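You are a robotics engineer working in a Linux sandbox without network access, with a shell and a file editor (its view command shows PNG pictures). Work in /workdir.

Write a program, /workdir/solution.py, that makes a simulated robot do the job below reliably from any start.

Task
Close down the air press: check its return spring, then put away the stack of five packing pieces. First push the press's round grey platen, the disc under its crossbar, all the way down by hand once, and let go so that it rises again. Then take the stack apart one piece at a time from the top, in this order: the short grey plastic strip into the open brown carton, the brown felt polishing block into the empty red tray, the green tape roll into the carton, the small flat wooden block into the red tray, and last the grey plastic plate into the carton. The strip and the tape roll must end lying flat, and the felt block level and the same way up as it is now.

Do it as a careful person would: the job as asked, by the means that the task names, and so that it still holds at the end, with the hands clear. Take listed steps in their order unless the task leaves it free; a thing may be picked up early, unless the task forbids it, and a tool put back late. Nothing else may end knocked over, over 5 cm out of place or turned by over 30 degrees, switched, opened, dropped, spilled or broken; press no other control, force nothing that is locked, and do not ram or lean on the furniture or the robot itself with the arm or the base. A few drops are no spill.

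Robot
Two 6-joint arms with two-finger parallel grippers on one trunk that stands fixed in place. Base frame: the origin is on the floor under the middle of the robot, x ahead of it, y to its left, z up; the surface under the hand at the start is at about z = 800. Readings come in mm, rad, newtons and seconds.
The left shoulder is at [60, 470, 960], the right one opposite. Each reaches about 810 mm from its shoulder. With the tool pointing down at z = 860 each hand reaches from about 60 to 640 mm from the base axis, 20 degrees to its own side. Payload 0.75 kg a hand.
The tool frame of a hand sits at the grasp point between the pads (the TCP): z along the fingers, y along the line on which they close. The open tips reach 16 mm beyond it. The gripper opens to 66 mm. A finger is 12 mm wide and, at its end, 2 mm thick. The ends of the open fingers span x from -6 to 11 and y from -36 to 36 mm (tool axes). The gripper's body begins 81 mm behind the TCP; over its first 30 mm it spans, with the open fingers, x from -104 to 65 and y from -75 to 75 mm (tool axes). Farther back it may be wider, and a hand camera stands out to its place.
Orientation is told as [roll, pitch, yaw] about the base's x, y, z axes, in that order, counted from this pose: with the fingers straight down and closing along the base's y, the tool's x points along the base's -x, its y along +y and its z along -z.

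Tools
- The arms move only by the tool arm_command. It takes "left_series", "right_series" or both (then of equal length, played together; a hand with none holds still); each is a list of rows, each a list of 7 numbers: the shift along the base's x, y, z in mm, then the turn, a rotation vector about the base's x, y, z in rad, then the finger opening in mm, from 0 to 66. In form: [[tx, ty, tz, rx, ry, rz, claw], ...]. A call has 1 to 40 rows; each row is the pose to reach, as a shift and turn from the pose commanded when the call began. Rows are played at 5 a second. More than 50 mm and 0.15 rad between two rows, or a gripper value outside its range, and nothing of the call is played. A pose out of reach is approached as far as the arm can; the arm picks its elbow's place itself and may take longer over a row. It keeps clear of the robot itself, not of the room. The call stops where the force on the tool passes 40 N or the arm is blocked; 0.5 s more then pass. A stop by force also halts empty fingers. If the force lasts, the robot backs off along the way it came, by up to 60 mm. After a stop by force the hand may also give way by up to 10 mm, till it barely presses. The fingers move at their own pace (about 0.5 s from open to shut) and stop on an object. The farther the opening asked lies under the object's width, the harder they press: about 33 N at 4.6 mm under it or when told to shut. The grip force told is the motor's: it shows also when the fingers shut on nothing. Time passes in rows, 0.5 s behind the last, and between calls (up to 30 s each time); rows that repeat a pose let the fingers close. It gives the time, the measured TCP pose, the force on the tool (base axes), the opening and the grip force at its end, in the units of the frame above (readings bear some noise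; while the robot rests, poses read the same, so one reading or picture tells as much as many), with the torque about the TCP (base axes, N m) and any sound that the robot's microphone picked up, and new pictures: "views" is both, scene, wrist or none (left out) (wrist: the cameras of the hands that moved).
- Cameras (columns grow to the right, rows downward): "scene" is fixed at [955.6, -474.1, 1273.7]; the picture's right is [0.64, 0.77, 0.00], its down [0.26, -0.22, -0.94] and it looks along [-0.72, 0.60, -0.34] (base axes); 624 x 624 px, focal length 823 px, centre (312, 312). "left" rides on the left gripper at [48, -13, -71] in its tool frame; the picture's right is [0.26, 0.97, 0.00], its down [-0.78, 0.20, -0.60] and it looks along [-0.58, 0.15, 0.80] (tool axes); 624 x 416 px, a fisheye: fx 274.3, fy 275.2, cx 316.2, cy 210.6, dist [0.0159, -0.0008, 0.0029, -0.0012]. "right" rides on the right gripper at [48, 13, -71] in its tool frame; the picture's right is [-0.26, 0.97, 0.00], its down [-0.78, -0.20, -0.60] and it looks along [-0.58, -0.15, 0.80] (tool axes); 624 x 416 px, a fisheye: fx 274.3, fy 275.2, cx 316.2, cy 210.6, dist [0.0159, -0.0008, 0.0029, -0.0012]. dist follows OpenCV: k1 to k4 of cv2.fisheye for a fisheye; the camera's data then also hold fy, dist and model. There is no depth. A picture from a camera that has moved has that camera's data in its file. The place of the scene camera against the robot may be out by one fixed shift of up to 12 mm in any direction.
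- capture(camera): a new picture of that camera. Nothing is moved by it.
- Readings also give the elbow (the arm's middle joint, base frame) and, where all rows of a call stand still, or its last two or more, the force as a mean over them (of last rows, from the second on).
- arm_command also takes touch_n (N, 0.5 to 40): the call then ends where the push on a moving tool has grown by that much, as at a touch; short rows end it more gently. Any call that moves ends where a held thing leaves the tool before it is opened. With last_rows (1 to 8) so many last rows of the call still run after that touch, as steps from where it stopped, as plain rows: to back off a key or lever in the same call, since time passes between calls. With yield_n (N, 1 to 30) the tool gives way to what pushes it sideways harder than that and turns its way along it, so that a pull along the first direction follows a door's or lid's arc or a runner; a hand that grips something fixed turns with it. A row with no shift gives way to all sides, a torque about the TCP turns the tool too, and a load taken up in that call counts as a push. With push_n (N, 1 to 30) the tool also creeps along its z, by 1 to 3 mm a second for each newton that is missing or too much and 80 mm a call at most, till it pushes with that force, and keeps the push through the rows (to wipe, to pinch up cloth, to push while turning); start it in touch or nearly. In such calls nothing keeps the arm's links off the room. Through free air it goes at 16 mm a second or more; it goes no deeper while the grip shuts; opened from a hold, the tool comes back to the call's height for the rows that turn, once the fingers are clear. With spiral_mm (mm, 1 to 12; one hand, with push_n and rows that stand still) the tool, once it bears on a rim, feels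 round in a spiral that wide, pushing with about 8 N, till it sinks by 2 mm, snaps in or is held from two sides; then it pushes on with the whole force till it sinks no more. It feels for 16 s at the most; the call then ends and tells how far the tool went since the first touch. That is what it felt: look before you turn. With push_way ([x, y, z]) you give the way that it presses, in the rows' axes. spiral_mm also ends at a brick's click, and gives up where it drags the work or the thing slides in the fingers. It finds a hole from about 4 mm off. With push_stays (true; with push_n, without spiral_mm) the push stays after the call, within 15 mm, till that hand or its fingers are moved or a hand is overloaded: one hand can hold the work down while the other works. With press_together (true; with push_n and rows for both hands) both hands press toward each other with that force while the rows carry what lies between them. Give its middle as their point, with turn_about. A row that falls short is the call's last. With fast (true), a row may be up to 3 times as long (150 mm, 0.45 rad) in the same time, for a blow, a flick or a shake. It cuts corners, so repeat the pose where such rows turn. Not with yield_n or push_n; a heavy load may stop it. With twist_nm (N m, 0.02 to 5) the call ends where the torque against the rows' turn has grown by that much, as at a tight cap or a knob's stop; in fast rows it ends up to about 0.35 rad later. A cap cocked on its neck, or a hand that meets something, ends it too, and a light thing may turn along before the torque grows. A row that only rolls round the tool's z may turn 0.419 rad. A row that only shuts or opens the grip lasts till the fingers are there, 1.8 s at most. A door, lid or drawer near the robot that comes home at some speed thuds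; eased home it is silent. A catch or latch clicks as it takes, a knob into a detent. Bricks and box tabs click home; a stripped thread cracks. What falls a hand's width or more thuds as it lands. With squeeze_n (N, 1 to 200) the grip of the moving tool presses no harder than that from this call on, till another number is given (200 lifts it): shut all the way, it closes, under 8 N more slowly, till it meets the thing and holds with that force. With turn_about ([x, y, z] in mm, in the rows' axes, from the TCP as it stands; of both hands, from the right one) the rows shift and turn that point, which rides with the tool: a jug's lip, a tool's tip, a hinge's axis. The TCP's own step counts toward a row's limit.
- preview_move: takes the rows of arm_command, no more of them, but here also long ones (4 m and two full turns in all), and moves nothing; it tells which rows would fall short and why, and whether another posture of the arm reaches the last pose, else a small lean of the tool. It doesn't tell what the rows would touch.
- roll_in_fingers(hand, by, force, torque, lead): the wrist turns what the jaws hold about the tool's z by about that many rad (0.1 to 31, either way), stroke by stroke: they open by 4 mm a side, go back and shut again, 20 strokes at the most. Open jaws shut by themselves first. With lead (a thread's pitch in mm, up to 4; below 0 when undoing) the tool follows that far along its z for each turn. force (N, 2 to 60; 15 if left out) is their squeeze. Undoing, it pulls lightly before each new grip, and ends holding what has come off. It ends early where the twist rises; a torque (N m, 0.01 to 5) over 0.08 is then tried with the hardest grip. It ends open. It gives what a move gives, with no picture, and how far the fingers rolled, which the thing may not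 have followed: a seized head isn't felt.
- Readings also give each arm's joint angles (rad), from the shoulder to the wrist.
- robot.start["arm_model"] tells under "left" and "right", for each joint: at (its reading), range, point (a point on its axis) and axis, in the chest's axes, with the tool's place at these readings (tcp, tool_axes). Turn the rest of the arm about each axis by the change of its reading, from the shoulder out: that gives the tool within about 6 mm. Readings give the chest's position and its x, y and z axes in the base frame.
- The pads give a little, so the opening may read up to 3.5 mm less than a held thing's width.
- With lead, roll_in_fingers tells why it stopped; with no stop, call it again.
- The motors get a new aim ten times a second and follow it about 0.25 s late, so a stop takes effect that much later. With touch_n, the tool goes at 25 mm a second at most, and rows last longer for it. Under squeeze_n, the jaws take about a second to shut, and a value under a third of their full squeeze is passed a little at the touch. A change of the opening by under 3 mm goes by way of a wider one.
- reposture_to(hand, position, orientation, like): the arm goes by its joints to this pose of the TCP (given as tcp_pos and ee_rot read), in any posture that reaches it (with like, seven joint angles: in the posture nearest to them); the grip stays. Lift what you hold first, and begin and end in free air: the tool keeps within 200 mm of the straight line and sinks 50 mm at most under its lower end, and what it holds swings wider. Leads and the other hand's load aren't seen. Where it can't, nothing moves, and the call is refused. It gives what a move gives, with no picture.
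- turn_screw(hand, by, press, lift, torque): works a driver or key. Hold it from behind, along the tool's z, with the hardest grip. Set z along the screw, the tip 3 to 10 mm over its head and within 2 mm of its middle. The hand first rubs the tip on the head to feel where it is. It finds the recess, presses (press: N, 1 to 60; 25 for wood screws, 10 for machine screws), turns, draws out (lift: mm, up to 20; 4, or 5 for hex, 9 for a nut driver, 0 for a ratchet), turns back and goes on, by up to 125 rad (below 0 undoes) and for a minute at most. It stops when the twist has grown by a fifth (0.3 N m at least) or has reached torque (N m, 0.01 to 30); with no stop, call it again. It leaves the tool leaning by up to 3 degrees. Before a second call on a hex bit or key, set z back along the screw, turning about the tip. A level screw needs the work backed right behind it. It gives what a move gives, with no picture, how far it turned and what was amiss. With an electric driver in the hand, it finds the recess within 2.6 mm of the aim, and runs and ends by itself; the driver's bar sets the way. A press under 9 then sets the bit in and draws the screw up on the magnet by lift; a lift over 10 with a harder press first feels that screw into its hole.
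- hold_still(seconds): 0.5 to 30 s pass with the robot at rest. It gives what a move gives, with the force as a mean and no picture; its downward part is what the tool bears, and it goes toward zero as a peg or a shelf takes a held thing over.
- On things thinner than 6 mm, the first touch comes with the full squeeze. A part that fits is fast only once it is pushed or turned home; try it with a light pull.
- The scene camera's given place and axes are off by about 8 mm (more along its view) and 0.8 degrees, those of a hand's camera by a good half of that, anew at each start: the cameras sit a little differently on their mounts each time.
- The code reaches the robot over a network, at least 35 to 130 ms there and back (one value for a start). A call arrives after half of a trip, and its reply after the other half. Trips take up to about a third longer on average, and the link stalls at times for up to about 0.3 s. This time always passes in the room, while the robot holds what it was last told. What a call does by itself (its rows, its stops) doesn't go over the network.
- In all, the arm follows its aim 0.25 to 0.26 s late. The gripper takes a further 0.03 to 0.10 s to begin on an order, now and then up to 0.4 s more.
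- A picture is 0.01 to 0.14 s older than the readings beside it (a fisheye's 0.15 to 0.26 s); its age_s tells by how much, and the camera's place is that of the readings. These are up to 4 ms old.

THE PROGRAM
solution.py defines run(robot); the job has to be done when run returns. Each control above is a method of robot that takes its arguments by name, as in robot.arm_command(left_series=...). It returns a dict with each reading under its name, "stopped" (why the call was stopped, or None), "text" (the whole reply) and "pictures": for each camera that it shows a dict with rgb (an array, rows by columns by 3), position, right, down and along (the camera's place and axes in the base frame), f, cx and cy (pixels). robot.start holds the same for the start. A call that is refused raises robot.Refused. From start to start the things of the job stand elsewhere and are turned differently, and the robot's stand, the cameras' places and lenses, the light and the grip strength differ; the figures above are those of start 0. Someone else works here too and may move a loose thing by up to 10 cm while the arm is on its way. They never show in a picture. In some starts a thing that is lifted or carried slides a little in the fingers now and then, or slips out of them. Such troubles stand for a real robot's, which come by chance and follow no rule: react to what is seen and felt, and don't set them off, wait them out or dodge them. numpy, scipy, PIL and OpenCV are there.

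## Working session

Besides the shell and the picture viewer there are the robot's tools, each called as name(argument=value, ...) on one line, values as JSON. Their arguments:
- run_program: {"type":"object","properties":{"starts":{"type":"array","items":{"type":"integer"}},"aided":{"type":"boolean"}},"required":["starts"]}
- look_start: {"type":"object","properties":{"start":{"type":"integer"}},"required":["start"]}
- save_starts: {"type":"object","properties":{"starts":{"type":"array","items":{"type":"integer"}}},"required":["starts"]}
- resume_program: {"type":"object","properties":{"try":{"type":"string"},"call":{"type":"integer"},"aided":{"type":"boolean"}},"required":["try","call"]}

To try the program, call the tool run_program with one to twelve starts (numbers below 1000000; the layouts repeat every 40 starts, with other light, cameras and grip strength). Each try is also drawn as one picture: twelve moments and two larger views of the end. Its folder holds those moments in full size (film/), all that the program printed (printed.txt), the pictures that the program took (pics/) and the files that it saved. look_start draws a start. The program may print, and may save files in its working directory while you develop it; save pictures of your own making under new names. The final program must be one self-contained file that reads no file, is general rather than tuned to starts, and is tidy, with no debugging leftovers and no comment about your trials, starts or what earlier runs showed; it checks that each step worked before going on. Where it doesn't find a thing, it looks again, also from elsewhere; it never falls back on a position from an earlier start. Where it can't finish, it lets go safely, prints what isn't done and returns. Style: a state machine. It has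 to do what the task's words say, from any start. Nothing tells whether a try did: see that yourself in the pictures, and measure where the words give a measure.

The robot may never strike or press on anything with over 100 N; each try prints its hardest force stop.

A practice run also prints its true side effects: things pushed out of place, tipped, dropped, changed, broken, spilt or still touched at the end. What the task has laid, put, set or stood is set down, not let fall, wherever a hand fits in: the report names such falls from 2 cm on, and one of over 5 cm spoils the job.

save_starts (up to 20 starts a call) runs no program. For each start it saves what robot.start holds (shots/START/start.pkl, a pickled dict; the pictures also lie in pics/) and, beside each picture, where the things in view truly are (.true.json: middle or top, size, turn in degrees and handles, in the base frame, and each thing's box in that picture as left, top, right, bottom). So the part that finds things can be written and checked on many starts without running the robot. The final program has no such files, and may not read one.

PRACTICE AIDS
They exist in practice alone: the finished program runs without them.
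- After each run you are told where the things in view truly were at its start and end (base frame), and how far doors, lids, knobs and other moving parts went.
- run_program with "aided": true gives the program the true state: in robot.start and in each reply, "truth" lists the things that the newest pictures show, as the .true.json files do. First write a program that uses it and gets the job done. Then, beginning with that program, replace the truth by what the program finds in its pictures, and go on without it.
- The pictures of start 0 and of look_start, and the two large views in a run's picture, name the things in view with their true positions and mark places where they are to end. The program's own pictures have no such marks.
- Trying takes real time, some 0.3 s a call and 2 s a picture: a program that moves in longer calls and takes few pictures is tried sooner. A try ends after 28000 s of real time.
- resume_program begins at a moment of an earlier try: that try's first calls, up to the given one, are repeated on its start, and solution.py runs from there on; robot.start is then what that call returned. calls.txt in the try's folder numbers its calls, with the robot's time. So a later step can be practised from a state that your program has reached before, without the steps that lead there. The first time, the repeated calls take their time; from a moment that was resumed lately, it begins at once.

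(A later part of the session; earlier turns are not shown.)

```bash
cd /workdir && cat src/e_job.py
```

```text
# ------------------------------------------------------------------ the job

class Job:
    """The state machine. Each state is a method that checks its own work and gives the next one."""

    SURVEY = [(290, 100, 1050, 0.0, 0.0), (270, 250, 1020, 0.7, 0.1), (330, 150, 1000, 1.5, 0.0),
              (280, -30, 1020, -0.8, 0.1), (340, 60, 1010, -0.2, 0.45)]     # x, y outward, z, yaw, tilt
    HOVER = 45.0        # height over a grasp from which it is checked
    PATIENCE = 6        # setbacks allowed in one step

    def __init__(self, robot):
        self.robot = robot
        self.arms = [Arm(robot, "right"), Arm(robot, "left")]
        self.press = make_press()
        tray = make_container("red tray", 150, 130, 32, "red")
        carton = make_container("carton", 118, 118, 45, "brown")
        self.steps = [(make_block("strip", 86, 18, 16, "grey"), carton), (make_felt_block(), tray),
                      (make_tape_roll(), carton), (make_block("wooden block", 43, 50, 8, "brown"), tray),
                      (make_block("plate", 87, 51, 15, "grey", may_lean=True), carton)]
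        self.containers = [tray, carton]
        self.pieces = [piece for piece, _ in self.steps]
        self.world = World(self.arms, self.containers + self.pieces + [self.press])
        self.arm = self.push = self.transfer = None
        self.pushed, self.setbacks, self.complaints = False, 0, []

    def run(self):
        state = self.survey
        while state:
            try:
                state = state()
            except (Setback, self.robot.Refused) as trouble:
                print(f"Setback in '{state.__name__}': {trouble}")
                self.setbacks += 1
                state = self.recover if self.setbacks < self.PATIENCE + 3 else None
        undone = ["the platen is not pushed all the way down"] * (not self.pushed) + self.complaints
        undone += [f"the {piece.name} is not laid in the {container.name}" for piece, container in self.steps]
        print("Not done: " + "; ".join(undone) + "." if undone else "The job is done.")

    # ---- moves and looks that the states share

    def held(self):
        return next((thing for thing in self.world.known() if thing.holder), None)

    def travel(self, pose, claw=None, arm=None):
        arm, held = arm or self.arm, self.held()
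        solids = arm.solids(max(arm.opening, claw or 0))
        if held and held.holder is arm:
            solids = solids + [Solid(place(held.pose, held.body[0].corners), step=100)]
        arm.follow(plan_route(arm, pose, solids, self.world.standing()), claw)

    def is_near(self, pose):
        return norm(twist_between(self.arm.tool(), pose) / FREE) < 12

    def park(self, arm):
        pose = frame((250, 450 * arm.side, 1100), DOWN)
        if norm((arm.tool() - pose)[:3, 3]) > 40:
            self.travel(pose, arm=arm)

    def use(self, arm):
        self.arm = arm
        for other in self.arms:
            if other is not arm:
                self.park(other)

    def look(self, *wanted):
        """Take in a picture, which must show the wanted things. Tells whether one has moved."""
        view, held = self.arm.photograph(), self.held()
        if held:
            if not self.transfer.is_gripped():
                raise Setback(f"the {held.name} is not in the hand")
            self.world.doubt(held, SLIP)
        moved = [self.world.has_moved(view, thing) for thing in wanted if thing is not self.press]
        verdicts = self.world.observe(view)
        for thing in wanted:
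            if thing is not held and not verdicts.get(thing):
                self.world.forget(thing, *self.world.contents(thing))
                raise Setback(f"the {thing.name} is not seen where it should be")
        return any(moved)

    # ---- finding things

    def survey(self):
        """Look over the bench with each hand in turn, till all is found and both are calibrated."""
        world, views = self.world, []
        for arm in self.arms:
            if arm.calibrated and not self.missing():
                continue
            self.use(arm)
            own, elsewhere = [], min(self.setbacks, 1) * RANDOM.uniform(-1, 1, 3) * (40, 60, 0)
            for x, y, z, yaw, tilt in self.SURVEY:
                rotation = pointing(-arm.side * yaw, tilt, -0.3 * arm.side)
                self.travel(frame(elsewhere + (x, arm.side * y, z), rotation), WIDE_OPEN)
                own.append(arm.photograph())
            if not arm.calibrated:
                world.align_camera(own)
                if not world.known():
                    world.find_container(own, self.containers[self.setbacks % 2])
            arm.calibrated |= world.calibrate(own, self.containers)
            if arm.calibrated:
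                views += own
                self.find_missing(views)
        if self.missing() or not all(arm.calibrated for arm in self.arms):
            raise Setback("not found: " + ", ".join(thing.name for thing in self.missing() or self.containers))
        return self.next_step

    def missing(self):
        needed = {thing for step in self.steps for thing in step} | {self.press}
        return [thing for thing in self.world.things if thing.pose is None and thing in needed]

    def find_missing(self, views):
        world, stacked = self.world, [piece for piece, _ in self.steps]
        for container in self.containers:
            if container.pose is None:
                world.find_container(views, container)
        if self.press.pose is None:
            world.find_press(views, self.press)
        if not all(arm.calibrated for arm in self.arms):
            return
        if any(piece.pose is None for piece in stacked):
            world.forget(*stacked)
            any(world.find_stack(views, stacked[top:]) for top in range(len(stacked) - 1))
        for piece in self.pieces[::-1]:
            if piece.pose is None:
                tops = [other.top() for other in self.pieces if other.pose is not None]
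                world.find_piece(views, piece, [BENCH, BENCH + 3] * 2 + tops)

    def next_step(self):
        if not self.pushed:
            return self.approach_platen
        if self.steps and self.is_laid(*self.steps[0]):
            self.steps.pop(0)
            self.setbacks = 0
        return self.choose_grasp if self.steps else self.finish

    @staticmethod
    def is_laid(piece, container):
        """Whether a piece lies well in a container. If it really leans, its middle is raised too."""
        raised = piece.pose[2, 3] - piece.size[2] / 2 - container.bottom() - WALL
        level = piece.pose[2, 2] > np.cos(0.4 if raised < 4 or piece.may_lean else 0.13)
        return level and container.holds(piece) and piece.top() < container.top() + 9

    # ---- the press

    def approach_platen(self):
        push = max((Push(arm, self.press, side, flank) for arm in self.arms
                    for side in (-1, 1) for flank in {1, arm.side}), key=Push.appeal)
        self.use(push.arm)
        self.travel(push.stand_off(90), WIDE_OPEN)
        self.look(self.press)
        push.update()
        self.arm.move(push.stand_off(8), 10)
        self.look(self.press)
        push.update()
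        self.push = push
        self.arm.move(push.poses([-9], push.STROKE)[0], 8, within=2.5)
        return self.push_platen

    def push_platen(self):
        """Stroke on till the finger holds the platen down on its stop."""
        push, leeway = self.push, 2.0
        for _ in range(40):
            try:
                push.stroke()
            except Blocked as stop:     # at the end of a stroke, this means that it pressed too hard
                push.goal -= 1.5 * ("thud" in self.arm.heard or stop.row() > push.ROWS + 1)
            else:
                to_go = PLATEN_STROKE - push.depth()
                leeway += 2 * ("thud" in self.arm.heard)
                if to_go < leeway and push.is_bearing():
                    self.pushed, self.setbacks = True, 0
                    return self.release_platen
                leeway += 0.5 * (to_go < 4)     # if stroke after stroke ends here, this is the stop
                push.goal = min(push.goal + 1, PLATEN_STROKE + push.GIVE)
            if not push.is_on_platen():
                raise Setback("the finger is not on the platen")
        raise Setback("the platen does not go all the way down")

    def release_platen(self):
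        self.push.withdraw()
        if self.world.platen_is_down(self.arm.photograph(), self.press):
            self.complaints.append("the platen has not risen again")
        self.arm.move(self.push.stand_off(90), 12)
        self.push = None
        return self.next_step

    # ---- the stack

    def choose_grasp(self):
        (piece, container), *later = self.steps
        follower = next((other for other, target in later if target is container), None)
        self.transfer = max((Transfer(self.world, arm, width, piece, container, follower)
                             for arm in self.arms for width in {grip[2] for grip in piece.grips}),
                            key=lambda transfer: transfer.merit - 0.1 * transfer.width)
        if self.transfer.merit < -15:
            raise Setback(f"no way is found to bring the {piece.name} into the {container.name}")
        self.use(self.transfer.arm)
        return self.reach

    def reach(self):
        transfer, piece = self.transfer, self.transfer.piece
        self.travel(shifted(transfer.grasp_pose(), self.HOVER * Z), transfer.opening)
        self.world.doubt(piece, 3 * FLAT)
        if self.look(piece):
            return self.choose_grasp
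        self.arm.move(shifted(transfer.grasp_pose(), (min(piece.size[2], 24) + 6) * Z), 10, within=2.5)
        self.world.doubt(piece, FLAT)
        if self.look(piece):
            return self.choose_grasp
        return self.grasp

    def grasp(self):
        arm, piece = self.arm, self.transfer.piece
        arm.move(self.transfer.grasp_pose(), 6, within=1.5)
        arm.grip(self.transfer.width - 8, rows=5)
        if not self.transfer.is_gripped():
            raise Setback(f"the fingers did not close on the {piece.name}")
        self.transfer.origin = piece.pose
        self.world.put(piece, inv(arm.tool()) @ piece.pose, FREE, holder=arm)
        return self.lift

    def lift(self):
        self.arm.move(shifted(self.arm.tool(), 22 * Z), 6)
        self.look(self.transfer.piece)
        self.transfer.update()
        return self.carry

    def carry(self):
        transfer = self.transfer
        for _ in range(5):
            if transfer.merit < -12:
                break
            self.travel(transfer.hover_pose())
            self.look(transfer.piece, transfer.container)
            transfer.update()
            if self.is_near(transfer.hover_pose()):
                return self.set_down
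        raise Setback(f"no room is found in the {transfer.container.name}")

    def set_down(self):
        arm, transfer = self.arm, self.transfer
        arm.move(transfer.hover_pose(), 8, within=2.5)
        arm.move(transfer.entry_pose(), 6)
        arm.move(transfer.rim_pose(), 6, within=2.5)
        arm.move(shifted(transfer.release_pose(), 7 * Z), 6)
        self.world.doubt(transfer.container, FLAT)
        self.look(transfer.piece)
        transfer.update()
        if not self.is_near(shifted(transfer.release_pose(), 7 * Z)):
            self.setbacks += 1
            arm.move(shifted(arm.tool(), 50 * Z), 8)
            return self.carry if self.setbacks < self.PATIENCE else self.recover
        arm.move(shifted(transfer.release_pose(), Z), 4)
        self.let_go()
        return self.inspect

    def let_go(self):
        arm, piece = self.arm, self.held()
        self.world.put(piece, arm.tool() @ piece.pose, 2 * FREE)
        arm.grip(self.transfer.width + Transfer.RELEASE_GAP, rows=4)
        arm.move(shifted(arm.tool(), 65 * Z), 9)

    def inspect(self):
        piece, container = self.steps[0]
        self.world.doubt(container, 2 * FLAT)
        if self.look(container, piece) or not self.is_laid(piece, container):
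            self.world.forget(piece, container, *self.world.contents(container))
            raise Setback(f"the {piece.name} does not seem to lie well in the {container.name}")
        return self.next_step

    # ---- setbacks and the end

    def recover(self):
        """Free the hand, laying back what it holds, and then look over the bench again."""
        arm, held = self.arm, self.held()
        arm.raise_elbow()
        if self.push:
            self.push.withdraw()
            arm.move(self.push.stand_off(90), 8)
            self.push = None
        elif held and self.transfer.is_gripped():
            back = self.transfer.origin @ inv(held.pose)
            self.travel(shifted(back, 22 * Z))
            arm.move(back, 5, within=2.5)
            self.let_go()
        else:
            if held:
                self.world.forget(held)
            arm.grip(arm.opening + Transfer.RELEASE_GAP)
            arm.move(shifted(arm.tool(), max(BENCH + 140 - arm.tool()[2, 3], 5) * Z), 10)
        return self.survey if self.setbacks < self.PATIENCE else self.finish

    def finish(self):
        for arm in sorted(self.arms, key=lambda arm: arm is not self.arm):
            self.park(arm)


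def run(robot):
    Job(robot).run()
```

```bash
cd /workdir && cat src/c_vision.py
```

```text
# ------------------------------------------------------------------ pictures

class Lens:
    """A hand camera's fisheye model."""

    def __init__(self, picture):
        self.focal = np.array([picture["f"], picture["fy"]])
        self.centre = np.array([picture["cx"], picture["cy"]])
        self.warp = np.r_[np.array(picture["dist"])[::-1], 1]
        self.cast = None    # the camera's colour cast, once it has been measured
        rows, columns = picture["rgb"].shape[:2]
        self.cells = np.stack(np.meshgrid(np.arange(0.5, columns, 2), np.arange(0.5, rows, 2)), -1)
        offset = (self.cells - self.centre) / self.focal
        angles = np.linspace(0, 1.5, 300)
        angle = np.interp(norm(offset, axis=-1), angles * np.polyval(self.warp, angles ** 2), angles)
        self.rays = np.dstack([unit(offset) * np.sin(angle)[..., None], np.cos(angle)])
        self.blind = angle > 1.08
        self.blind[[0, -1]] = True

    def pixels(self, points):
        radius = np.hypot(points[..., 0], points[..., 1]) + 1e-9
        angle = np.minimum(np.arctan2(radius, points[..., 2]), 1.6)
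        scale = angle * np.polyval(self.warp, angle ** 2) / radius
        return self.centre + self.focal * points[..., :2] * scale[..., None]

    def depth(self, solids, pose):
        """Half-size picture of the distance to solids whose pose in the camera's frame is given."""
        depth = np.full(self.blind.shape, 1e4, np.float32)
        for solid in solids:
            towards = unit(place(pose, solid.corners))
            axis = unit(towards.mean(0))
            spread = (towards @ axis).min()
            near = self.rays @ axis >= (spread if spread > 0 else -1)
            entry = solid.entry(inv(pose)[:3, 3], self.rays[near] @ pose[:3, :3])
            depth[near] = np.minimum(depth[near], entry)
        return depth


def lookup(image, pixels):
    column, row = np.moveaxis(np.rint(pixels).astype(int), -1, 0)
    return image[row.clip(0, image.shape[0] - 1), column.clip(0, image.shape[1] - 1)]


class View:
    """One picture of a hand camera, sorted into colours, with the readings that go with it."""

    def __init__(self, arm, rgb):
        self.arm, self.lens, self.rgb = arm, arm.lens, rgb
        self.joints, self.opening = arm.joints, arm.opening
        image = cv2.GaussianBlur(rgb.astype(np.float32), (0, 0), 0.7)
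        chroma = np.log(image[..., ::2] + 8) - np.log(image[..., 1:2] + 8)
        if self.lens.cast is None:
            lit, cast = chroma[(image.min(2) > 70) & (image.max(2) < 235)], np.zeros(2, np.float32)
            for radius in (0.2, 0.12, 0.08, 0.05):
                cast = np.vstack([cast, lit[norm(lit - cast, axis=1) < radius]]).mean(0)
            self.lens.cast = cast
        warm, cold = np.moveaxis(chroma - self.lens.cast, -1, 0)
        hue, saturation, light = np.degrees(np.arctan2(cold, warm)), np.hypot(warm, cold), image.mean(2)
        violet = cold + 1.2 * warm + 0.03 * ramp(light, 70, 30)     # the tinge of the grey plastic
        self.colours = {
            "red": ramp(abs(hue + 3), 28, 18) * ramp(saturation, 0.15, 0.33),
            "brown": ramp(abs(hue + 54), 26, 16) * ramp(saturation, 0.1, 0.25),
            "green": ramp(abs(hue + 140), 40, 25) * ramp(saturation, 0.15, 0.35),
            "blue": ramp(abs(hue - 105), 35, 22) * ramp(saturation, 0.2, 0.4),
            "grey": ramp(saturation, 0.32, 0.22) * ramp(light, 160, 130) * ramp(violet, 0.032, 0.072),
            "pale": ramp(saturation, 0.35, 0.25) * ramp(light, 50, 80),
            "dark": ramp(image.max(2), 80, 50)}
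        image[..., ::2] /= np.exp(self.lens.cast)
        self.shades = np.dstack([image.mean(2), 2 * (image[..., ::2] - image[..., 1:2])])
        self.cover = {}     # for each thing: depth of all else, and where that has the thing's colour

    def outline(self, thing, solid, poses):
        """The solid's visible outline for each of the poses (camera frame).

        Gives, per outline point: the pose's index, the point on the solid, its pixel, the outward
        direction in the picture and the length in pixels that it stands for.
        """
        eyes = -np.einsum("hji,hj->hi", poses[:, :3, :3], poses[:, :3, 3])
        first, second = (eyes @ side.T > (side * solid.points).sum(1) for side in (solid.first, solid.second))
        which, sample = np.nonzero((first != second) | (first & solid.creases))
        points, rotations = solid.points[sample], poses[which, :3, :3]
        seen = np.einsum("nij,nj->ni", rotations, points) + poses[which, :3, 3]
        pixels = self.lens.pixels(seen)
        along = self.lens.pixels(seen + np.einsum("nij,nj->ni", rotations, solid.spans[sample])) - pixels
        outward = unit(along)[:, ::-1] * (-1, 1) * np.where(first[which, sample], 1, -1)[:, None]
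        free = norm(seen, axis=1) < lookup(self.cover[thing][0], pixels / 2 - 0.25)
        for mask in thing.masks:
            if mask is not solid:
                free &= mask.entry(eyes[which], points - eyes[which]) > 0.995
        return which[free], points[free], pixels[free], outward[free], norm(along[free], axis=1)

    def evidence(self, thing, poses, reach=2.5):
        """For each pose: how many pixels of outline the picture bears out, and how many should show."""
        borne, shown = np.zeros((2, len(poses)))
        for solid in thing.looks:
            which, _, pixels, outward, length = self.outline(thing, solid, poses)
            inner, outer = pixels - reach * outward, pixels + reach * outward
            inside, outside = lookup(self.shades, inner), lookup(self.shades, outer)
            proof = ramp(norm(inside - outside, axis=1) / (20 + inside[:, 0]), 0.06, 0.25)
            if solid.colour:
                colour = self.colours[solid.colour]
                alike = lookup(self.cover[thing][1], outer / 2 - 0.25)
                change = np.maximum(1 - lookup(colour, outer), 0.7 * np.maximum(alike, proof))
                proof = lookup(colour, inner) * change * (0.6 + 0.4 * proof)
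            lit = 0.3 + 0.7 * ramp(inside[:, 0], 20, 45)    # deep shade tells little either way
            borne += np.bincount(which, proof * length, len(poses))
            shown += np.bincount(which, np.maximum(proof, lit) * length, len(poses))
        return borne, shown

    def edges(self, thing, pose, reach):
        """Outline points, the edge pixels found within reach of them, their normals and weights."""
        found = []
        offsets = np.arange(-reach - 3, reach + 3.1, 0.5)
        for solid in thing.looks:
            _, points, pixels, outward, length = self.outline(thing, solid, pose[None])
            if not len(points):
                continue
            lines = (pixels[:, None] + offsets[:, None] * outward[:, None]).astype(np.float32)
            shades = cv2.remap(self.shades, lines, None, cv2.INTER_CUBIC, borderMode=cv2.BORDER_REPLICATE)
            slope = norm(shades[:, 6:-4] - shades[:, 4:-6], axis=2)
            before, here, after = slope[:, :-2], slope[:, 1:-1], slope[:, 2:]
            merit = ((here >= before) & (here > after) & (here > 3.5)) * np.minimum(here, 25)
            merit *= np.exp(-0.5 * (offsets[6:-6] / reach) ** 2)
            if solid.colour:
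                colour = cv2.remap(self.colours[solid.colour], lines, None, cv2.INTER_LINEAR)
                merit *= np.maximum(colour[:, 1:-11] - colour[:, 11:-1] - 0.3, 0)
            keep = np.flatnonzero(merit.max(1) > 0)
            peak = keep, merit[keep].argmax(1)
            shift = offsets[6:-6][peak[1]] + (before - after)[peak] / (before - 2 * here + after)[peak] / 4
            found.append((points[keep], pixels[keep] + shift[:, None] * outward[keep], outward[keep],
                          np.minimum(length[keep] / 6, 1)))
        return [np.concatenate(column) for column in zip(*found)]


# ------------------------------------------------------------------ the estimate

SLIDE = np.array([1, 1, 0, 0, 0, 0])        # ways in which a thing can be off, per mm: shifted,
FLAT = np.array([1, 1, 0, 0, 0, 0.02])      # turned as well,
FREE = np.array([1, 1, 1, 0.03, 0.03, 0.03])    # or anyhow
SEATED = 0.15 * FREE                        # how well a thing lies on what is under it
SLIP = np.array([2, 0.3, 2, 0.015, 0.06, 0.015])    # how a piece can shift in the fingers
FOUND = SEATED + (10, 10, 0, 0, 0, 0.08)    # how well a search places a thing
MISS_COST = 0.4     # a pose scores its pixels of outline that are borne out, less this share of all


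class World:
    """Kalman filter over the errors of both arms and the poses of all things."""

    GOOD_MATCH = 0.55   # share of its outline that must be borne out for a thing to count as seen
    IN_VIEW = 60        # pixels of outline that must show for a picture to tell anything

    def __init__(self, arms, things):
        self.arms, self.things = arms, things
        sigma = []
        for member in arms + things:
            own = Arm.ERROR_SIGMA if member in arms else FREE
            member.slots = np.arange(len(own)) + len(sigma)
            sigma += list(own)
        self.cov = np.diag(np.square(sigma))

    def known(self):
        return [thing for thing in self.things if thing.pose is not None]

    def standing(self):
        return [thing for thing in self.known() if not thing.holder]

    def put(self, thing, pose, sigma, holder=None):
        """Start a thing's estimate afresh."""
        thing.pose, thing.holder = pose, holder
        self.fade(thing.slots, 0, sigma)

    def fade(self, slots, share, sigma):
        self.cov[slots] *= share
        self.cov[:, slots] *= share
        self.cov[slots, slots] += (1 - share ** 2) * sigma ** 2

    def contents(self, container):
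        return [thing for thing in self.standing() if thing is not container and container.holds(thing)]

    def doubt(self, thing, sigma):
        """Allow that a thing has shifted a little, and with it what it contains."""
        group = [thing] + ([] if thing.holder else self.contents(thing))
        for one, other in itertools.product(group, group):
            self.cov[one.slots, other.slots] += sigma ** 2

    def to_camera(self, view, held=False, errors=None):
        """Transform into a view's camera frame from the base frame or, if held, the tool frame."""
        arm = view.arm
        errors = arm.errors if errors is None else errors
        mount = nudged(arm.mount, errors[..., Arm.MOUNT])
        return inv(mount if held else arm.tool(view.joints, errors) @ mount)

    def linearise(self, view, thing, change=0.0):
        """A thing's pose in the camera's frame after a change of the state, and its derivative."""
        count, step = len(self.cov), 1e-5
        changes = change + step * np.eye(count + 1, count, -1)
        pose = thing.pose if thing.slots is None else nudged(thing.pose, changes[:, thing.slots])
        poses = self.to_camera(view, thing.holder, view.arm.errors + changes[:, view.arm.slots]) @ pose
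        return poses[0], twist_between(poses[0], poses[1:]).T / step

    def find_cover(self, view, things):
        """Work out for each of the things what else is expected in the picture."""
        fingers = view.lens.depth(view.arm.solids(view.opening)[:5], self.to_camera(view, held=True))
        fingers = cv2.erode(np.where(view.lens.blind, 0, fingers), np.ones((5, 5)))
        depths = {other: view.lens.depth(other.body, self.to_camera(view, other.holder) @ other.pose)
                  for other in self.known() if other.holder in (None, view.arm)}
        for thing in things:
            nearest, alike = np.full_like(fingers, 1e4), np.zeros_like(fingers)
            for other, depth in depths.items():
                if other is not thing:
                    alike[depth < nearest] = other.colour == thing.colour
                    nearest = np.minimum(nearest, depth)
            nearest = np.minimum(1.01 * nearest + 1, cv2.erode(nearest, np.ones((3, 3))) + 12)
            own = np.where(view.lens.blind, 0, 1e4) if thing.name == "fingers" else fingers
            view.cover[thing] = np.minimum(nearest, own), alike

    def track(self, view, thing):
        """The pose in the camera's frame that fits best among those that the estimate allows."""
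        pose, slope = self.linearise(view, thing)
        spread = np.linalg.cholesky(slope @ self.cov @ slope.T + 1e-10 * np.eye(6))
        guesses = np.vstack([np.zeros(6), 1.3 * RANDOM.normal(size=(1200, 6))])
        blur = view.lens.pixels(nudged(pose, guesses @ spread.T)[:, :3, 3]).std(0).max()

        def score(tries, scale):
            poses = nudged(pose, tries @ spread.T)
            borne, shown = view.evidence(thing, poses, np.clip(blur * scale, 2, 7))
            return borne - MISS_COST * shown - 2 * (tries ** 2).sum(1)

        scales = [scale for scale in 0.5 * 0.65 ** np.arange(8) if scale > min(0.3, 0.5 / blur)]
        best = evolve(guesses[:int(100 + 50 * blur)], score,
                      lambda tries, scale: tries + scale * RANDOM.normal(size=tries.shape), scales, 12, 16)
        return nudged(pose, spread @ best)

    def verdict(self, view, thing, pose):
        """True if the picture shows the thing at that pose, False if not, None if it can't tell."""
        borne, shown = np.ravel(view.evidence(thing, pose[None]))
        return None if shown < self.IN_VIEW else bool(borne > self.GOOD_MATCH * shown)

    def fit(self, view, poses):
        """The change of the state, and its covariance, that lays the outlines on the edges."""
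        prior, change = inv(self.cov), np.zeros(len(self.cov))
        information = prior
        for reach, outliers in ((4, (50, 8, 2)), (3, (1.5, 1)), (2, (0.7, 0.7))):
            edges = {thing: view.edges(thing, pose, reach) for thing, pose in poses.items()}
            poses = dict(poses)
            for outlier in outliers:
                information, pull = prior.copy(), prior @ change
                for thing in filter(edges.get, edges):
                    points, pixels, normals, weights = edges[thing]
                    poses[thing], slope = self.linearise(view, thing, change)
                    near = nudged(poses[thing], 1e-5 * np.eye(7, 6, -1))
                    miss = ((view.lens.pixels(place(near, points)) - pixels) * normals).sum(-1)
                    rows = (miss[1:] - miss[0]).T / 1e-5
                    weighted = rows.T * weights / (1 + (miss[0] / outlier) ** 2)
                    information += slope.T @ (weighted @ rows) @ slope
                    pull += slope.T @ (weighted @ miss[0])
                change = change - np.linalg.solve(information, pull)
        return change, inv(information)

    def observe(self, view, things=None):
        """Take in a picture. Gives the verdict on each known thing."""
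        arm = view.arm
        memory = 0.9 * np.exp(-2 * norm(view.joints - arm.last_look))
        self.fade(arm.slots[Arm.PLAY], memory, Arm.ERROR_SIGMA[Arm.PLAY])
        arm.errors[Arm.PLAY] *= memory
        arm.last_look = view.joints
        things = things or [thing for thing in self.known() if thing.holder in (None, arm)]
        self.find_cover(view, things)
        poses = {thing: self.track(view, thing) for thing in things
                 if self.verdict(view, thing, self.to_camera(view, thing.holder) @ thing.pose) is not None}
        verdicts = {thing: self.verdict(view, thing, pose) for thing, pose in poses.items()}
        change, cov = self.fit(view, {thing: poses[thing] for thing in poses if verdicts[thing]})
        self.cov = (cov + cov.T) / 2
        for member in self.arms:
            member.errors = member.errors + change[member.slots]
        for thing in self.known():
            thing.pose = nudged(thing.pose, change[thing.slots])
        return verdicts

    def align_camera(self, views):
        """Learn how a camera sits on its hand from the open fingers, dark in all of the pictures."""
        view = View(views[0].arm, np.max([view.rgb for view in views], axis=0))
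        fingers = make_fingers(view.opening)
        fingers.pose, fingers.holder = frame(), view.arm
        return self.observe(view, [fingers]).get(fingers) and self.observe(view, [fingers]).get(fingers)

    def spots(self, view, thing, heights):
        """Points at the given heights that lie behind random pixels of the thing's colour."""
        odds = cv2.blur(view.colours[thing.colour], (5, 5))[::2, ::2] ** 4
        odds = odds * (view.cover[thing][0] > 120) * (1.02 - view.cover[thing][1])
        camera = inv(self.to_camera(view))
        rays = view.lens.rays.reshape(-1, 3) @ camera[:3, :3].T
        odds = (odds.ravel().astype(float) + 1e-9) * (rays[:, 2] < -0.25)
        rays = rays[RANDOM.choice(len(rays), len(heights), p=odds / odds.sum())]
        return camera[:3, 3] + rays * ((heights - camera[2, 3]) / rays[:, 2])[:, None]

    def press_guesses(self, views):
        """The places along the bench's far side that lay the press's hoses on thin coloured lines."""
        poses = frame(np.stack(grid(np.arange(450, 900, 5), np.arange(-450, 450, 5), [BENCH]), 1))
        misses = np.zeros(len(poses))
        for view, (colour, course) in itertools.product(views, HOSES.items()):
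            lines = cv2.morphologyEx(view.colours[colour], cv2.MORPH_TOPHAT, np.ones((9, 9)))
            gaps = cv2.distanceTransform(np.uint8(lines < 0.5), cv2.DIST_L2, 3)
            points = np.linspace(course[:-1], course[1:], 4, endpoint=False).reshape(-1, 3)
            misses += lookup(gaps, view.lens.pixels(place(self.to_camera(view) @ poses, points))).clip(max=10).sum(1)
        return poses[np.argsort(misses)[:50]]

    def resting_guesses(self, views, thing, levels=(BENCH,)):
        """Poses behind pixels of the thing's colour in which it rests at one of the levels."""
        guesses = []
        for view in views:
            count = 3000 // len(views)
            rests = thing.rests[RANDOM.integers(len(thing.rests), size=count)]
            spots = self.spots(view, thing, RANDOM.choice(levels, count) + abs(rests[:, 2]) @ thing.size / 2)
            guesses.append(frame(spots, about(Z, RANDOM.uniform(0, 2 * np.pi, count)) @ rests))
        guesses = np.concatenate(guesses)
        distances = np.min([norm(guesses[:, :3, 3] - arm.shoulder, axis=1) for arm in self.arms], axis=0)
        return guesses[distances <= max(680, distances.min())]

    def tally(self, views, thing, poses, reach=4):
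        """The evidence of several pictures together."""
        return sum(np.array(view.evidence(thing, self.to_camera(view, thing.holder) @ poses, reach)) for view in views)

    def score(self, views, thing, poses, reach=2.5):
        return (1, -MISS_COST) @ self.tally(views, thing, poses, reach)

    def shows(self, views, thing, pose):
        """Whether the pictures together show the thing at this pose."""
        self.prepare(views, thing)
        borne, shown = self.tally(views, thing, pose[None])[:, 0]
        return borne > max(thing.plainness * shown, 3 * self.IN_VIEW)

    def search(self, views, thing, guesses, freedom=FLAT):
        """The pose near any of the guesses that the pictures together bear out best."""
        def mutate(poses, scale):
            return nudged(poses, scale * freedom * RANDOM.normal(size=(len(poses), 6)))

        return evolve(guesses, lambda poses, scale: self.score(views, thing, poses, np.clip(scale, 2, 7)),
                      mutate, (8, 6, 5, 4, 3, 2, 1.5, 1, 0.7), 40, 10)

    def prepare(self, views, thing):
        for view in views:
            self.find_cover(view, [thing])

    def best_fit(self, views, things, openings):
        """Take in the pictures after each of several opening steps, and keep the best outcome.

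        If none shows any of the things, the estimate stays as it was. Tells whether one did.
        """
        def save():
            return self.cov.copy(), [arm.errors.copy() for arm in self.arms], [thing.pose for thing in self.things]

        def restore(cov, errors, poses):
            self.cov = cov.copy()
            for arm, values in zip(self.arms, errors):
                arm.errors = values.copy()
            for thing, pose in zip(self.things, poses):
                thing.pose = pose

        def clearness(view):
            self.find_cover(view, things)
            return sum(self.tally([view], thing, thing.pose[None])[1, 0] for thing in things)

        outcomes = [(0, save())]
        for opening in openings:
            restore(*outcomes[0][1])
            opening()
            for view in sorted(views, key=clearness, reverse=True):
                self.observe(view, things)
            scores = [self.score(views, thing, thing.pose[None])[0] for thing in things
                      if self.shows(views, thing, thing.pose)]
            outcomes.append((sum(scores), save()))
        score, state = max(outcomes, key=lambda outcome: outcome[0])
        restore(*state)
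        return score > 0

    def calibrate(self, views, things):
        """Learn an arm's errors from its pictures of known things."""
        things = [thing for thing in things if thing.pose is not None]
        return bool(things) and self.best_fit(views, things, [partial(self.observe, view, things) for view in views[:3]])

    def find_container(self, views, container):
        """Each picture is searched by itself, as they may not agree before the arm is calibrated."""
        def sight(view):
            self.find_cover(view, [container])
            pose = self.search([view], container, self.resting_guesses([view], container), FREE * (1, 1, 1, 0.2, 0.2, 1))
            self.put(container, frame((*pose[:2, 3], BENCH + container.size[2] / 2), about(Z, heading(pose))), FOUND + 20 * SLIDE)
            self.observe(view, [container])

        self.best_fit(views, [container], [partial(sight, view) for view in views[-5:]])

    def find_press(self, views, press):
        self.prepare(views, press)
        pose = self.search(views, press, self.press_guesses(views), SLIDE / 2)
        self.best_fit(views, [press], [partial(self.put, press, pose, SEATED + FLAT + 15 * SLIDE)])

    def find_stack(self, views, pieces):
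        """Look for these pieces lying on one another, the first on top."""
        stack, heights = make_stack(pieces)
        self.prepare(views, stack)
        pose = self.search(views, stack, self.resting_guesses(views, stack))
        found = self.shows(views, stack, pose)
        for piece, height in zip(pieces, heights):
            self.put(piece, shifted(pose, height * Z), SEATED + 2 * FLAT)
        if found and self.shows(views, pieces[0], pieces[0].pose):
            return True
        self.forget(*pieces)
        return False

    def find_piece(self, views, piece, levels):
        """Look for a piece that rests at one of the levels or leans on something."""
        self.prepare(views, piece)
        guesses = self.resting_guesses(views, piece, levels)
        resting = self.search(views, piece, guesses)
        guesses[::3] = resting
        leaning = self.search(views, piece, nudged(guesses, 10 * FREE * RANDOM.normal(size=(len(guesses), 6))), FREE)
        is_resting = (1.15, -1) @ self.score(views, piece, np.array([resting, leaning])) > 0
        pose, sigma = (resting, FOUND + FREE / 2) if is_resting else (leaning, 4 * FREE)
        self.best_fit(views, [piece], [partial(self.put, piece, pose, sigma)])

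    @staticmethod
    def forget(*things):
        for thing in things:
            thing.pose = thing.holder = None

    def has_moved(self, view, thing):
        """Check whether a thing was pushed or has slipped; if so, follow it and all that went with it."""
        spread, freedom, sigma, group = 4 * SLIP, SLIP / 2, 2 * SLIP, [thing]
        if not thing.holder:
            spread, freedom, sigma = 45 * SLIDE + 15 * FLAT, FLAT, FOUND
            group = [other for other in self.standing() if norm((other.pose - thing.pose)[:2, 3]) < 60]
        self.find_cover(view, group)
        camera = self.to_camera(view, thing.holder)
        here = inv(camera) @ self.track(view, thing)
        borne, shown = self.tally([view], thing, here[None], 2.5)[:, 0]
        if borne > max(0.85 * shown, self.IN_VIEW):
            return False
        steps = RANDOM.normal(size=(5000, 6)).clip(-2, 2) * RANDOM.choice([0.12, 1, 1, 1, 1], (5000, 1))
        there = self.search([view], thing, nudged(thing.pose, spread * steps), freedom)
        old, new = self.score([view], thing, np.array([here, there]))
        if new < old + 0.15 * shown + 25 or not self.verdict(view, thing, camera @ there):
            return False
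        motion = there @ inv(thing.pose)
        for other in group:
            old, new = self.score([view], other, np.array([other.pose, motion @ other.pose]), 4)
            if new >= old or other is thing:
                self.put(other, motion @ other.pose, sigma, thing.holder)
        return True

    def platen_is_down(self, view, press):
        """Whether a picture shows the platen at the bottom of its travel rather than at the top."""
        platen = make_platen()
        self.find_cover(view, [platen])
        offsets = 2 * RANDOM.normal(size=(500, 3))
        up, down = (self.score([view], platen, shifted(press.pose, offsets - depth * Z)).max()
                    for depth in (0, PLATEN_STROKE))
        return down > up
```

```bash
cd /workdir && cat src/z_debug.py; cat tools/ed.py; cat tools/s.sh; cat tools/r.sh; cat tmp/exp18.py; cat b.sh
```

```text
# ---- development only
import pickle, time, traceback, builtins
np.set_printoptions(precision=1, suppress=True, linewidth=200)
CLOCK = [0, time.time()]; LOG = []; JOB = []; SNAP = {}
class Spy:
    def __init__(s, robot):
        s.r = robot; s.start = robot.start; s.Refused = robot.Refused; LOG.append(dict(robot.start, call='start'))
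    def __getattr__(s, name):
        def f(**k):
            t0 = time.time(); r = getattr(s.r, name)(**k); CLOCK[0] += time.time() - t0; LOG.append(dict(r, call=name, args=k))
            if r['stopped'] or 'reach' in r['text']: say('STOP', (r['stopped'] or 'reach')[:130].replace('the force on the tool passed its limit','F').split('(the read')[0], len(k.get('left_series', k.get('right_series', ()))))
            for l in r['text'].split('\n'):
                if 'sound' in l or 'heard' in l: say('SOUND', l[:100])
            if r.get('pictures') and JOB: snap('pre')
            return r
        return f
NOTES = open('notes.txt', 'w')
def say(*a): builtins.print(len(LOG) - 1, *a, file=NOTES, flush=True)
def print(*a): say('PRINT', *a); builtins.print(len(LOG) - 1, str(*a)[:110])
def snap(key):
    w = JOB[0].world
    SNAP[len(LOG) - 1, key] = dict(cov=w.cov.copy(), errors=[a.errors.copy() for a in w.arms], cast=[a.lens.cast for a in w.arms], last=[a.last_look for a in w.arms], poses=[t.pose for t in w.things], holders=[t.holder and t.holder.name for t in w.things], steps=len(JOB[0].steps))
def wrap(cls, name, after):
    f = getattr(cls, name)
    @__import__("functools").wraps(f)
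    def g(s, *a, **k):
        r = f(s, *a, **k); after(s, r, *a); return r
    setattr(cls, name, g)
def brief(P): return 'None' if P is None else '%s y%.0f t%.0f' % (P[:3, 3], np.degrees(np.arctan2(P[1, 0], P[0, 0])), np.degrees(np.arccos(min(P[2, 2], 1))))
DEG = np.array([1, 1, 1, 57.3, 57.3, 57.3])
wrap(Job, '__init__', lambda s, r, *a: JOB.append(s))
wrap(Job, 'survey', lambda s, r: say('survey', '; '.join(t.name[:5] + brief(t.pose) for t in s.world.things[:3] + s.world.things[-1:]), 't%.0f' % LOG[-1]['time']))
wrap(World, 'shows', lambda s, r, v, t, p: say('locate', t.name, len(v), r, brief(p), s.tally(v, t, p[None])[:, 0].round()))
wrap(World, 'platen_is_down', lambda s, r, v, p: say('PLATEN down', r))
wrap(World, 'has_moved', lambda s, r, v, t: r and say('MOVED', t.name, brief(t.pose)))
def _obs(s, r, v, things=None):
    snap('post')
    if things is None: say(' look', ' '.join('%s%s%.0f/%.0f' % ((t.name[:2], ':' if r[t] else '!') + tuple(np.ravel(v.evidence(t, (s.to_camera(v, t.holder) @ t.pose)[None])))) for t in r), *[twist_between(GRIP[0], t.pose) * DEG for t in s.things if t.holder])
wrap(World, 'observe', _obs)
wrap(Job, 'approach_platen', lambda s, r: say('push', s.arm.name, '%.1f' % s.push.merit, s.push.numbers * [1, 1, 1, 57, 57, 57, 100]))
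def _bear(p, r, *x):
    a = p.arm; u = unit(a.reach(a.joints)); o = place(inv(p.press.pose) @ a.tool(), p.fingertip(p.numbers[0])) @ about(Z, BAR_ANGLE)
    say(' d%.1f at %.0f,%.0f F%.0f,%.0f' % (p.depth(), *o[:2], u @ a.force, unit(Z - u[2] * u) @ a.force))
wrap(Push, 'bear', _bear)
wrap(Job, 'choose_grasp', lambda s, r: say('PLAN', s.transfer.piece.name, s.arm.name, 'w%d m%.1f' % (s.transfer.width, s.transfer.merit), brief(s.transfer.grasp_pose() @ frame(rotation=DOWN))))
GRIP = [None]
def _grasp(s, r):
    t = s.transfer; GRIP[0] = t.piece.pose; say(' grasp w%.1f' % s.arm.opening, 'miss', place(s.arm.tool(), TIP) - place(t.origin @ t.grasps[t.chosen(t.numbers)], TIP))
wrap(Job, 'grasp', _grasp)
wrap(Job, 'inspect', lambda s, r: say(' laid', brief(s.transfer.piece.pose), 'cont', brief(s.transfer.container.pose), 'off', twist_between(s.transfer.spots(s.transfer.numbers), s.transfer.piece.pose) * DEG, 'gaps', np.ravel(s.transfer.gaps(s.transfer.numbers[None])), 't%.0f' % LOG[-1]['time']))
real_run = run
def run(robot):
    try: real_run(Spy(robot))
    except Exception: say(traceback.format_exc()); builtins.print(traceback.format_exc()[-500:])
    finally: say('wall robot %.0f all %.0f cpu %.0f' % (CLOCK[0], time.time() - CLOCK[1], time.process_time())); pickle.dump(LOG, open('log.pkl', 'wb')); pickle.dump(SNAP, open('snap.pkl', 'wb'))
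def sub(name,*pairs):
    import glob
    f=glob.glob(f'/workdir/src/{name}_*.py')[0];s=open(f).read()
    for a,b in zip(pairs[::2],pairs[1::2]):
        assert s.count(a)==1,(s.count(a),a);s=s.replace(a,b)
    open(f,'w').write(s)
def cut(name,a,b,new):
    import glob
    f=glob.glob(f'/workdir/src/{name}_*.py')[0];s=open(f).read();assert s.count(a)==1,(s.count(a),a);i=s.index(a);j=s.index(b,i) if b else len(s)
    open(f,'w').write(s[:i]+new+s[j:])
#!/bin/sh
# short digest of runs
for d in /workdir/runs/$1*; do echo "== ${d##*/}"; python - $d <<'P'
import sys,re
o=[]
for l in open(sys.argv[1]+'/notes.txt'):
    n,_,t=l.strip().partition(' ');t=t.strip()
    if re.match(r'd-?\d',t):
        d=float(t.split()[0][1:]);o.append('%.0f'%d if d<60 else t.replace(' at ','@').replace(' ',''))
    elif t.startswith('STOP'): o.append('X'+n if 'F at' in t else 'STOP%s(%s)'%(n,t[5:50]))
    elif t.startswith('SOUND'): o.append(t.split()[-1]+n)
    elif t.startswith('push'): o.append(' '.join(t.split()[1:3]))
    elif t.startswith('PLATEN'): o.append('DOWN' if 'True' in t else 'UP')
    elif t.startswith('MOVED'): o.append('MOVED%s:%s'%(n,t[6:10]))
    elif t.startswith('PLAN'): o.append('|'+t[5:7]+('L' if ' left ' in t else 'R')+re.search(r' m(-?\d+)',t).group(1))
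    elif 'Setback' in t: o.append('SETBACK'+n)
    elif t.startswith('wall'): o.append(t)
print(' '.join(o))
P
done
for d in /workdir/runs/$1*; do echo ${d##*/}; grep ' R \| push \|Setback' $d/notes.txt | sed 's/ R / /' | cut -c1-200; done

real_push=Job.push_platen
def push_platen(job):
    a=job.arm;p=job.push;out=[]
    def do(f,*x,**k):
        try: f(*x,**k);return True
        except Setback as e: return False
    def short(ok):
        u=unit(a.reach(a.joints));t=unit(np.cross(Z,u));o=p.spot()@about(Z,BAR_ANGLE)
        return '%.0f@%.0f F%.0f,%.0f'%(p.depth(),o[1],u@a.force,np.cross(u,t)@a.force)+'T'*('thud' in LOG[-1]['text']) if ok else 'X%s/%d'%((LOG[-1]['stopped'] or '')[15:17].strip(),len(LOG[-1]['args'][a.name+'_series']))+'T'*('thud' in LOG[-1]['text'])+'@%.0f'%o[1]
    def stroke():
        try: Push.stroke(p);out.append(short(True))
        except Setback: out.append(short(False));raise
    p.stroke=stroke;n0=p.numbers.copy()
    for rep in range(REPS):
      for v in VARIANTS:
        p.numbers=n0.copy();vars(p).update(v);out.clear();p.boost=0;p.goal=70+p.GIVE;p.update()
        for i in range(4):
            if do(a.move,p.poses([-9],p.STROKE)[0],8,within=2.5): break
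        ok=do(real_push,job)
        true=[t['now'] for t in job.robot.r.capture(camera=a.name).get('truth',[]) if t['name']=='press platen']
        n1=len(LOG);ok=ok and do(p.withdraw)
        say('R',*v.values(),'|'.join(out),true,'W%d'%sum(bool(l['stopped']) for l in LOG[n1:]),'' if ok else 'FAIL')
        if not ok:
            for i in range(3):
                if do(job.recover): break
            job.push=p;do(job.travel,p.stand_off(90));do(a.move,p.stand_off(8),10)
        if len(LOG)>240: return
Job.push_platen=push_platen
#!/bin/sh
cd /workdir; cat src/[a-y]_*.py src/z_debug.py > solution.py; python -m py_compile solution.py
```

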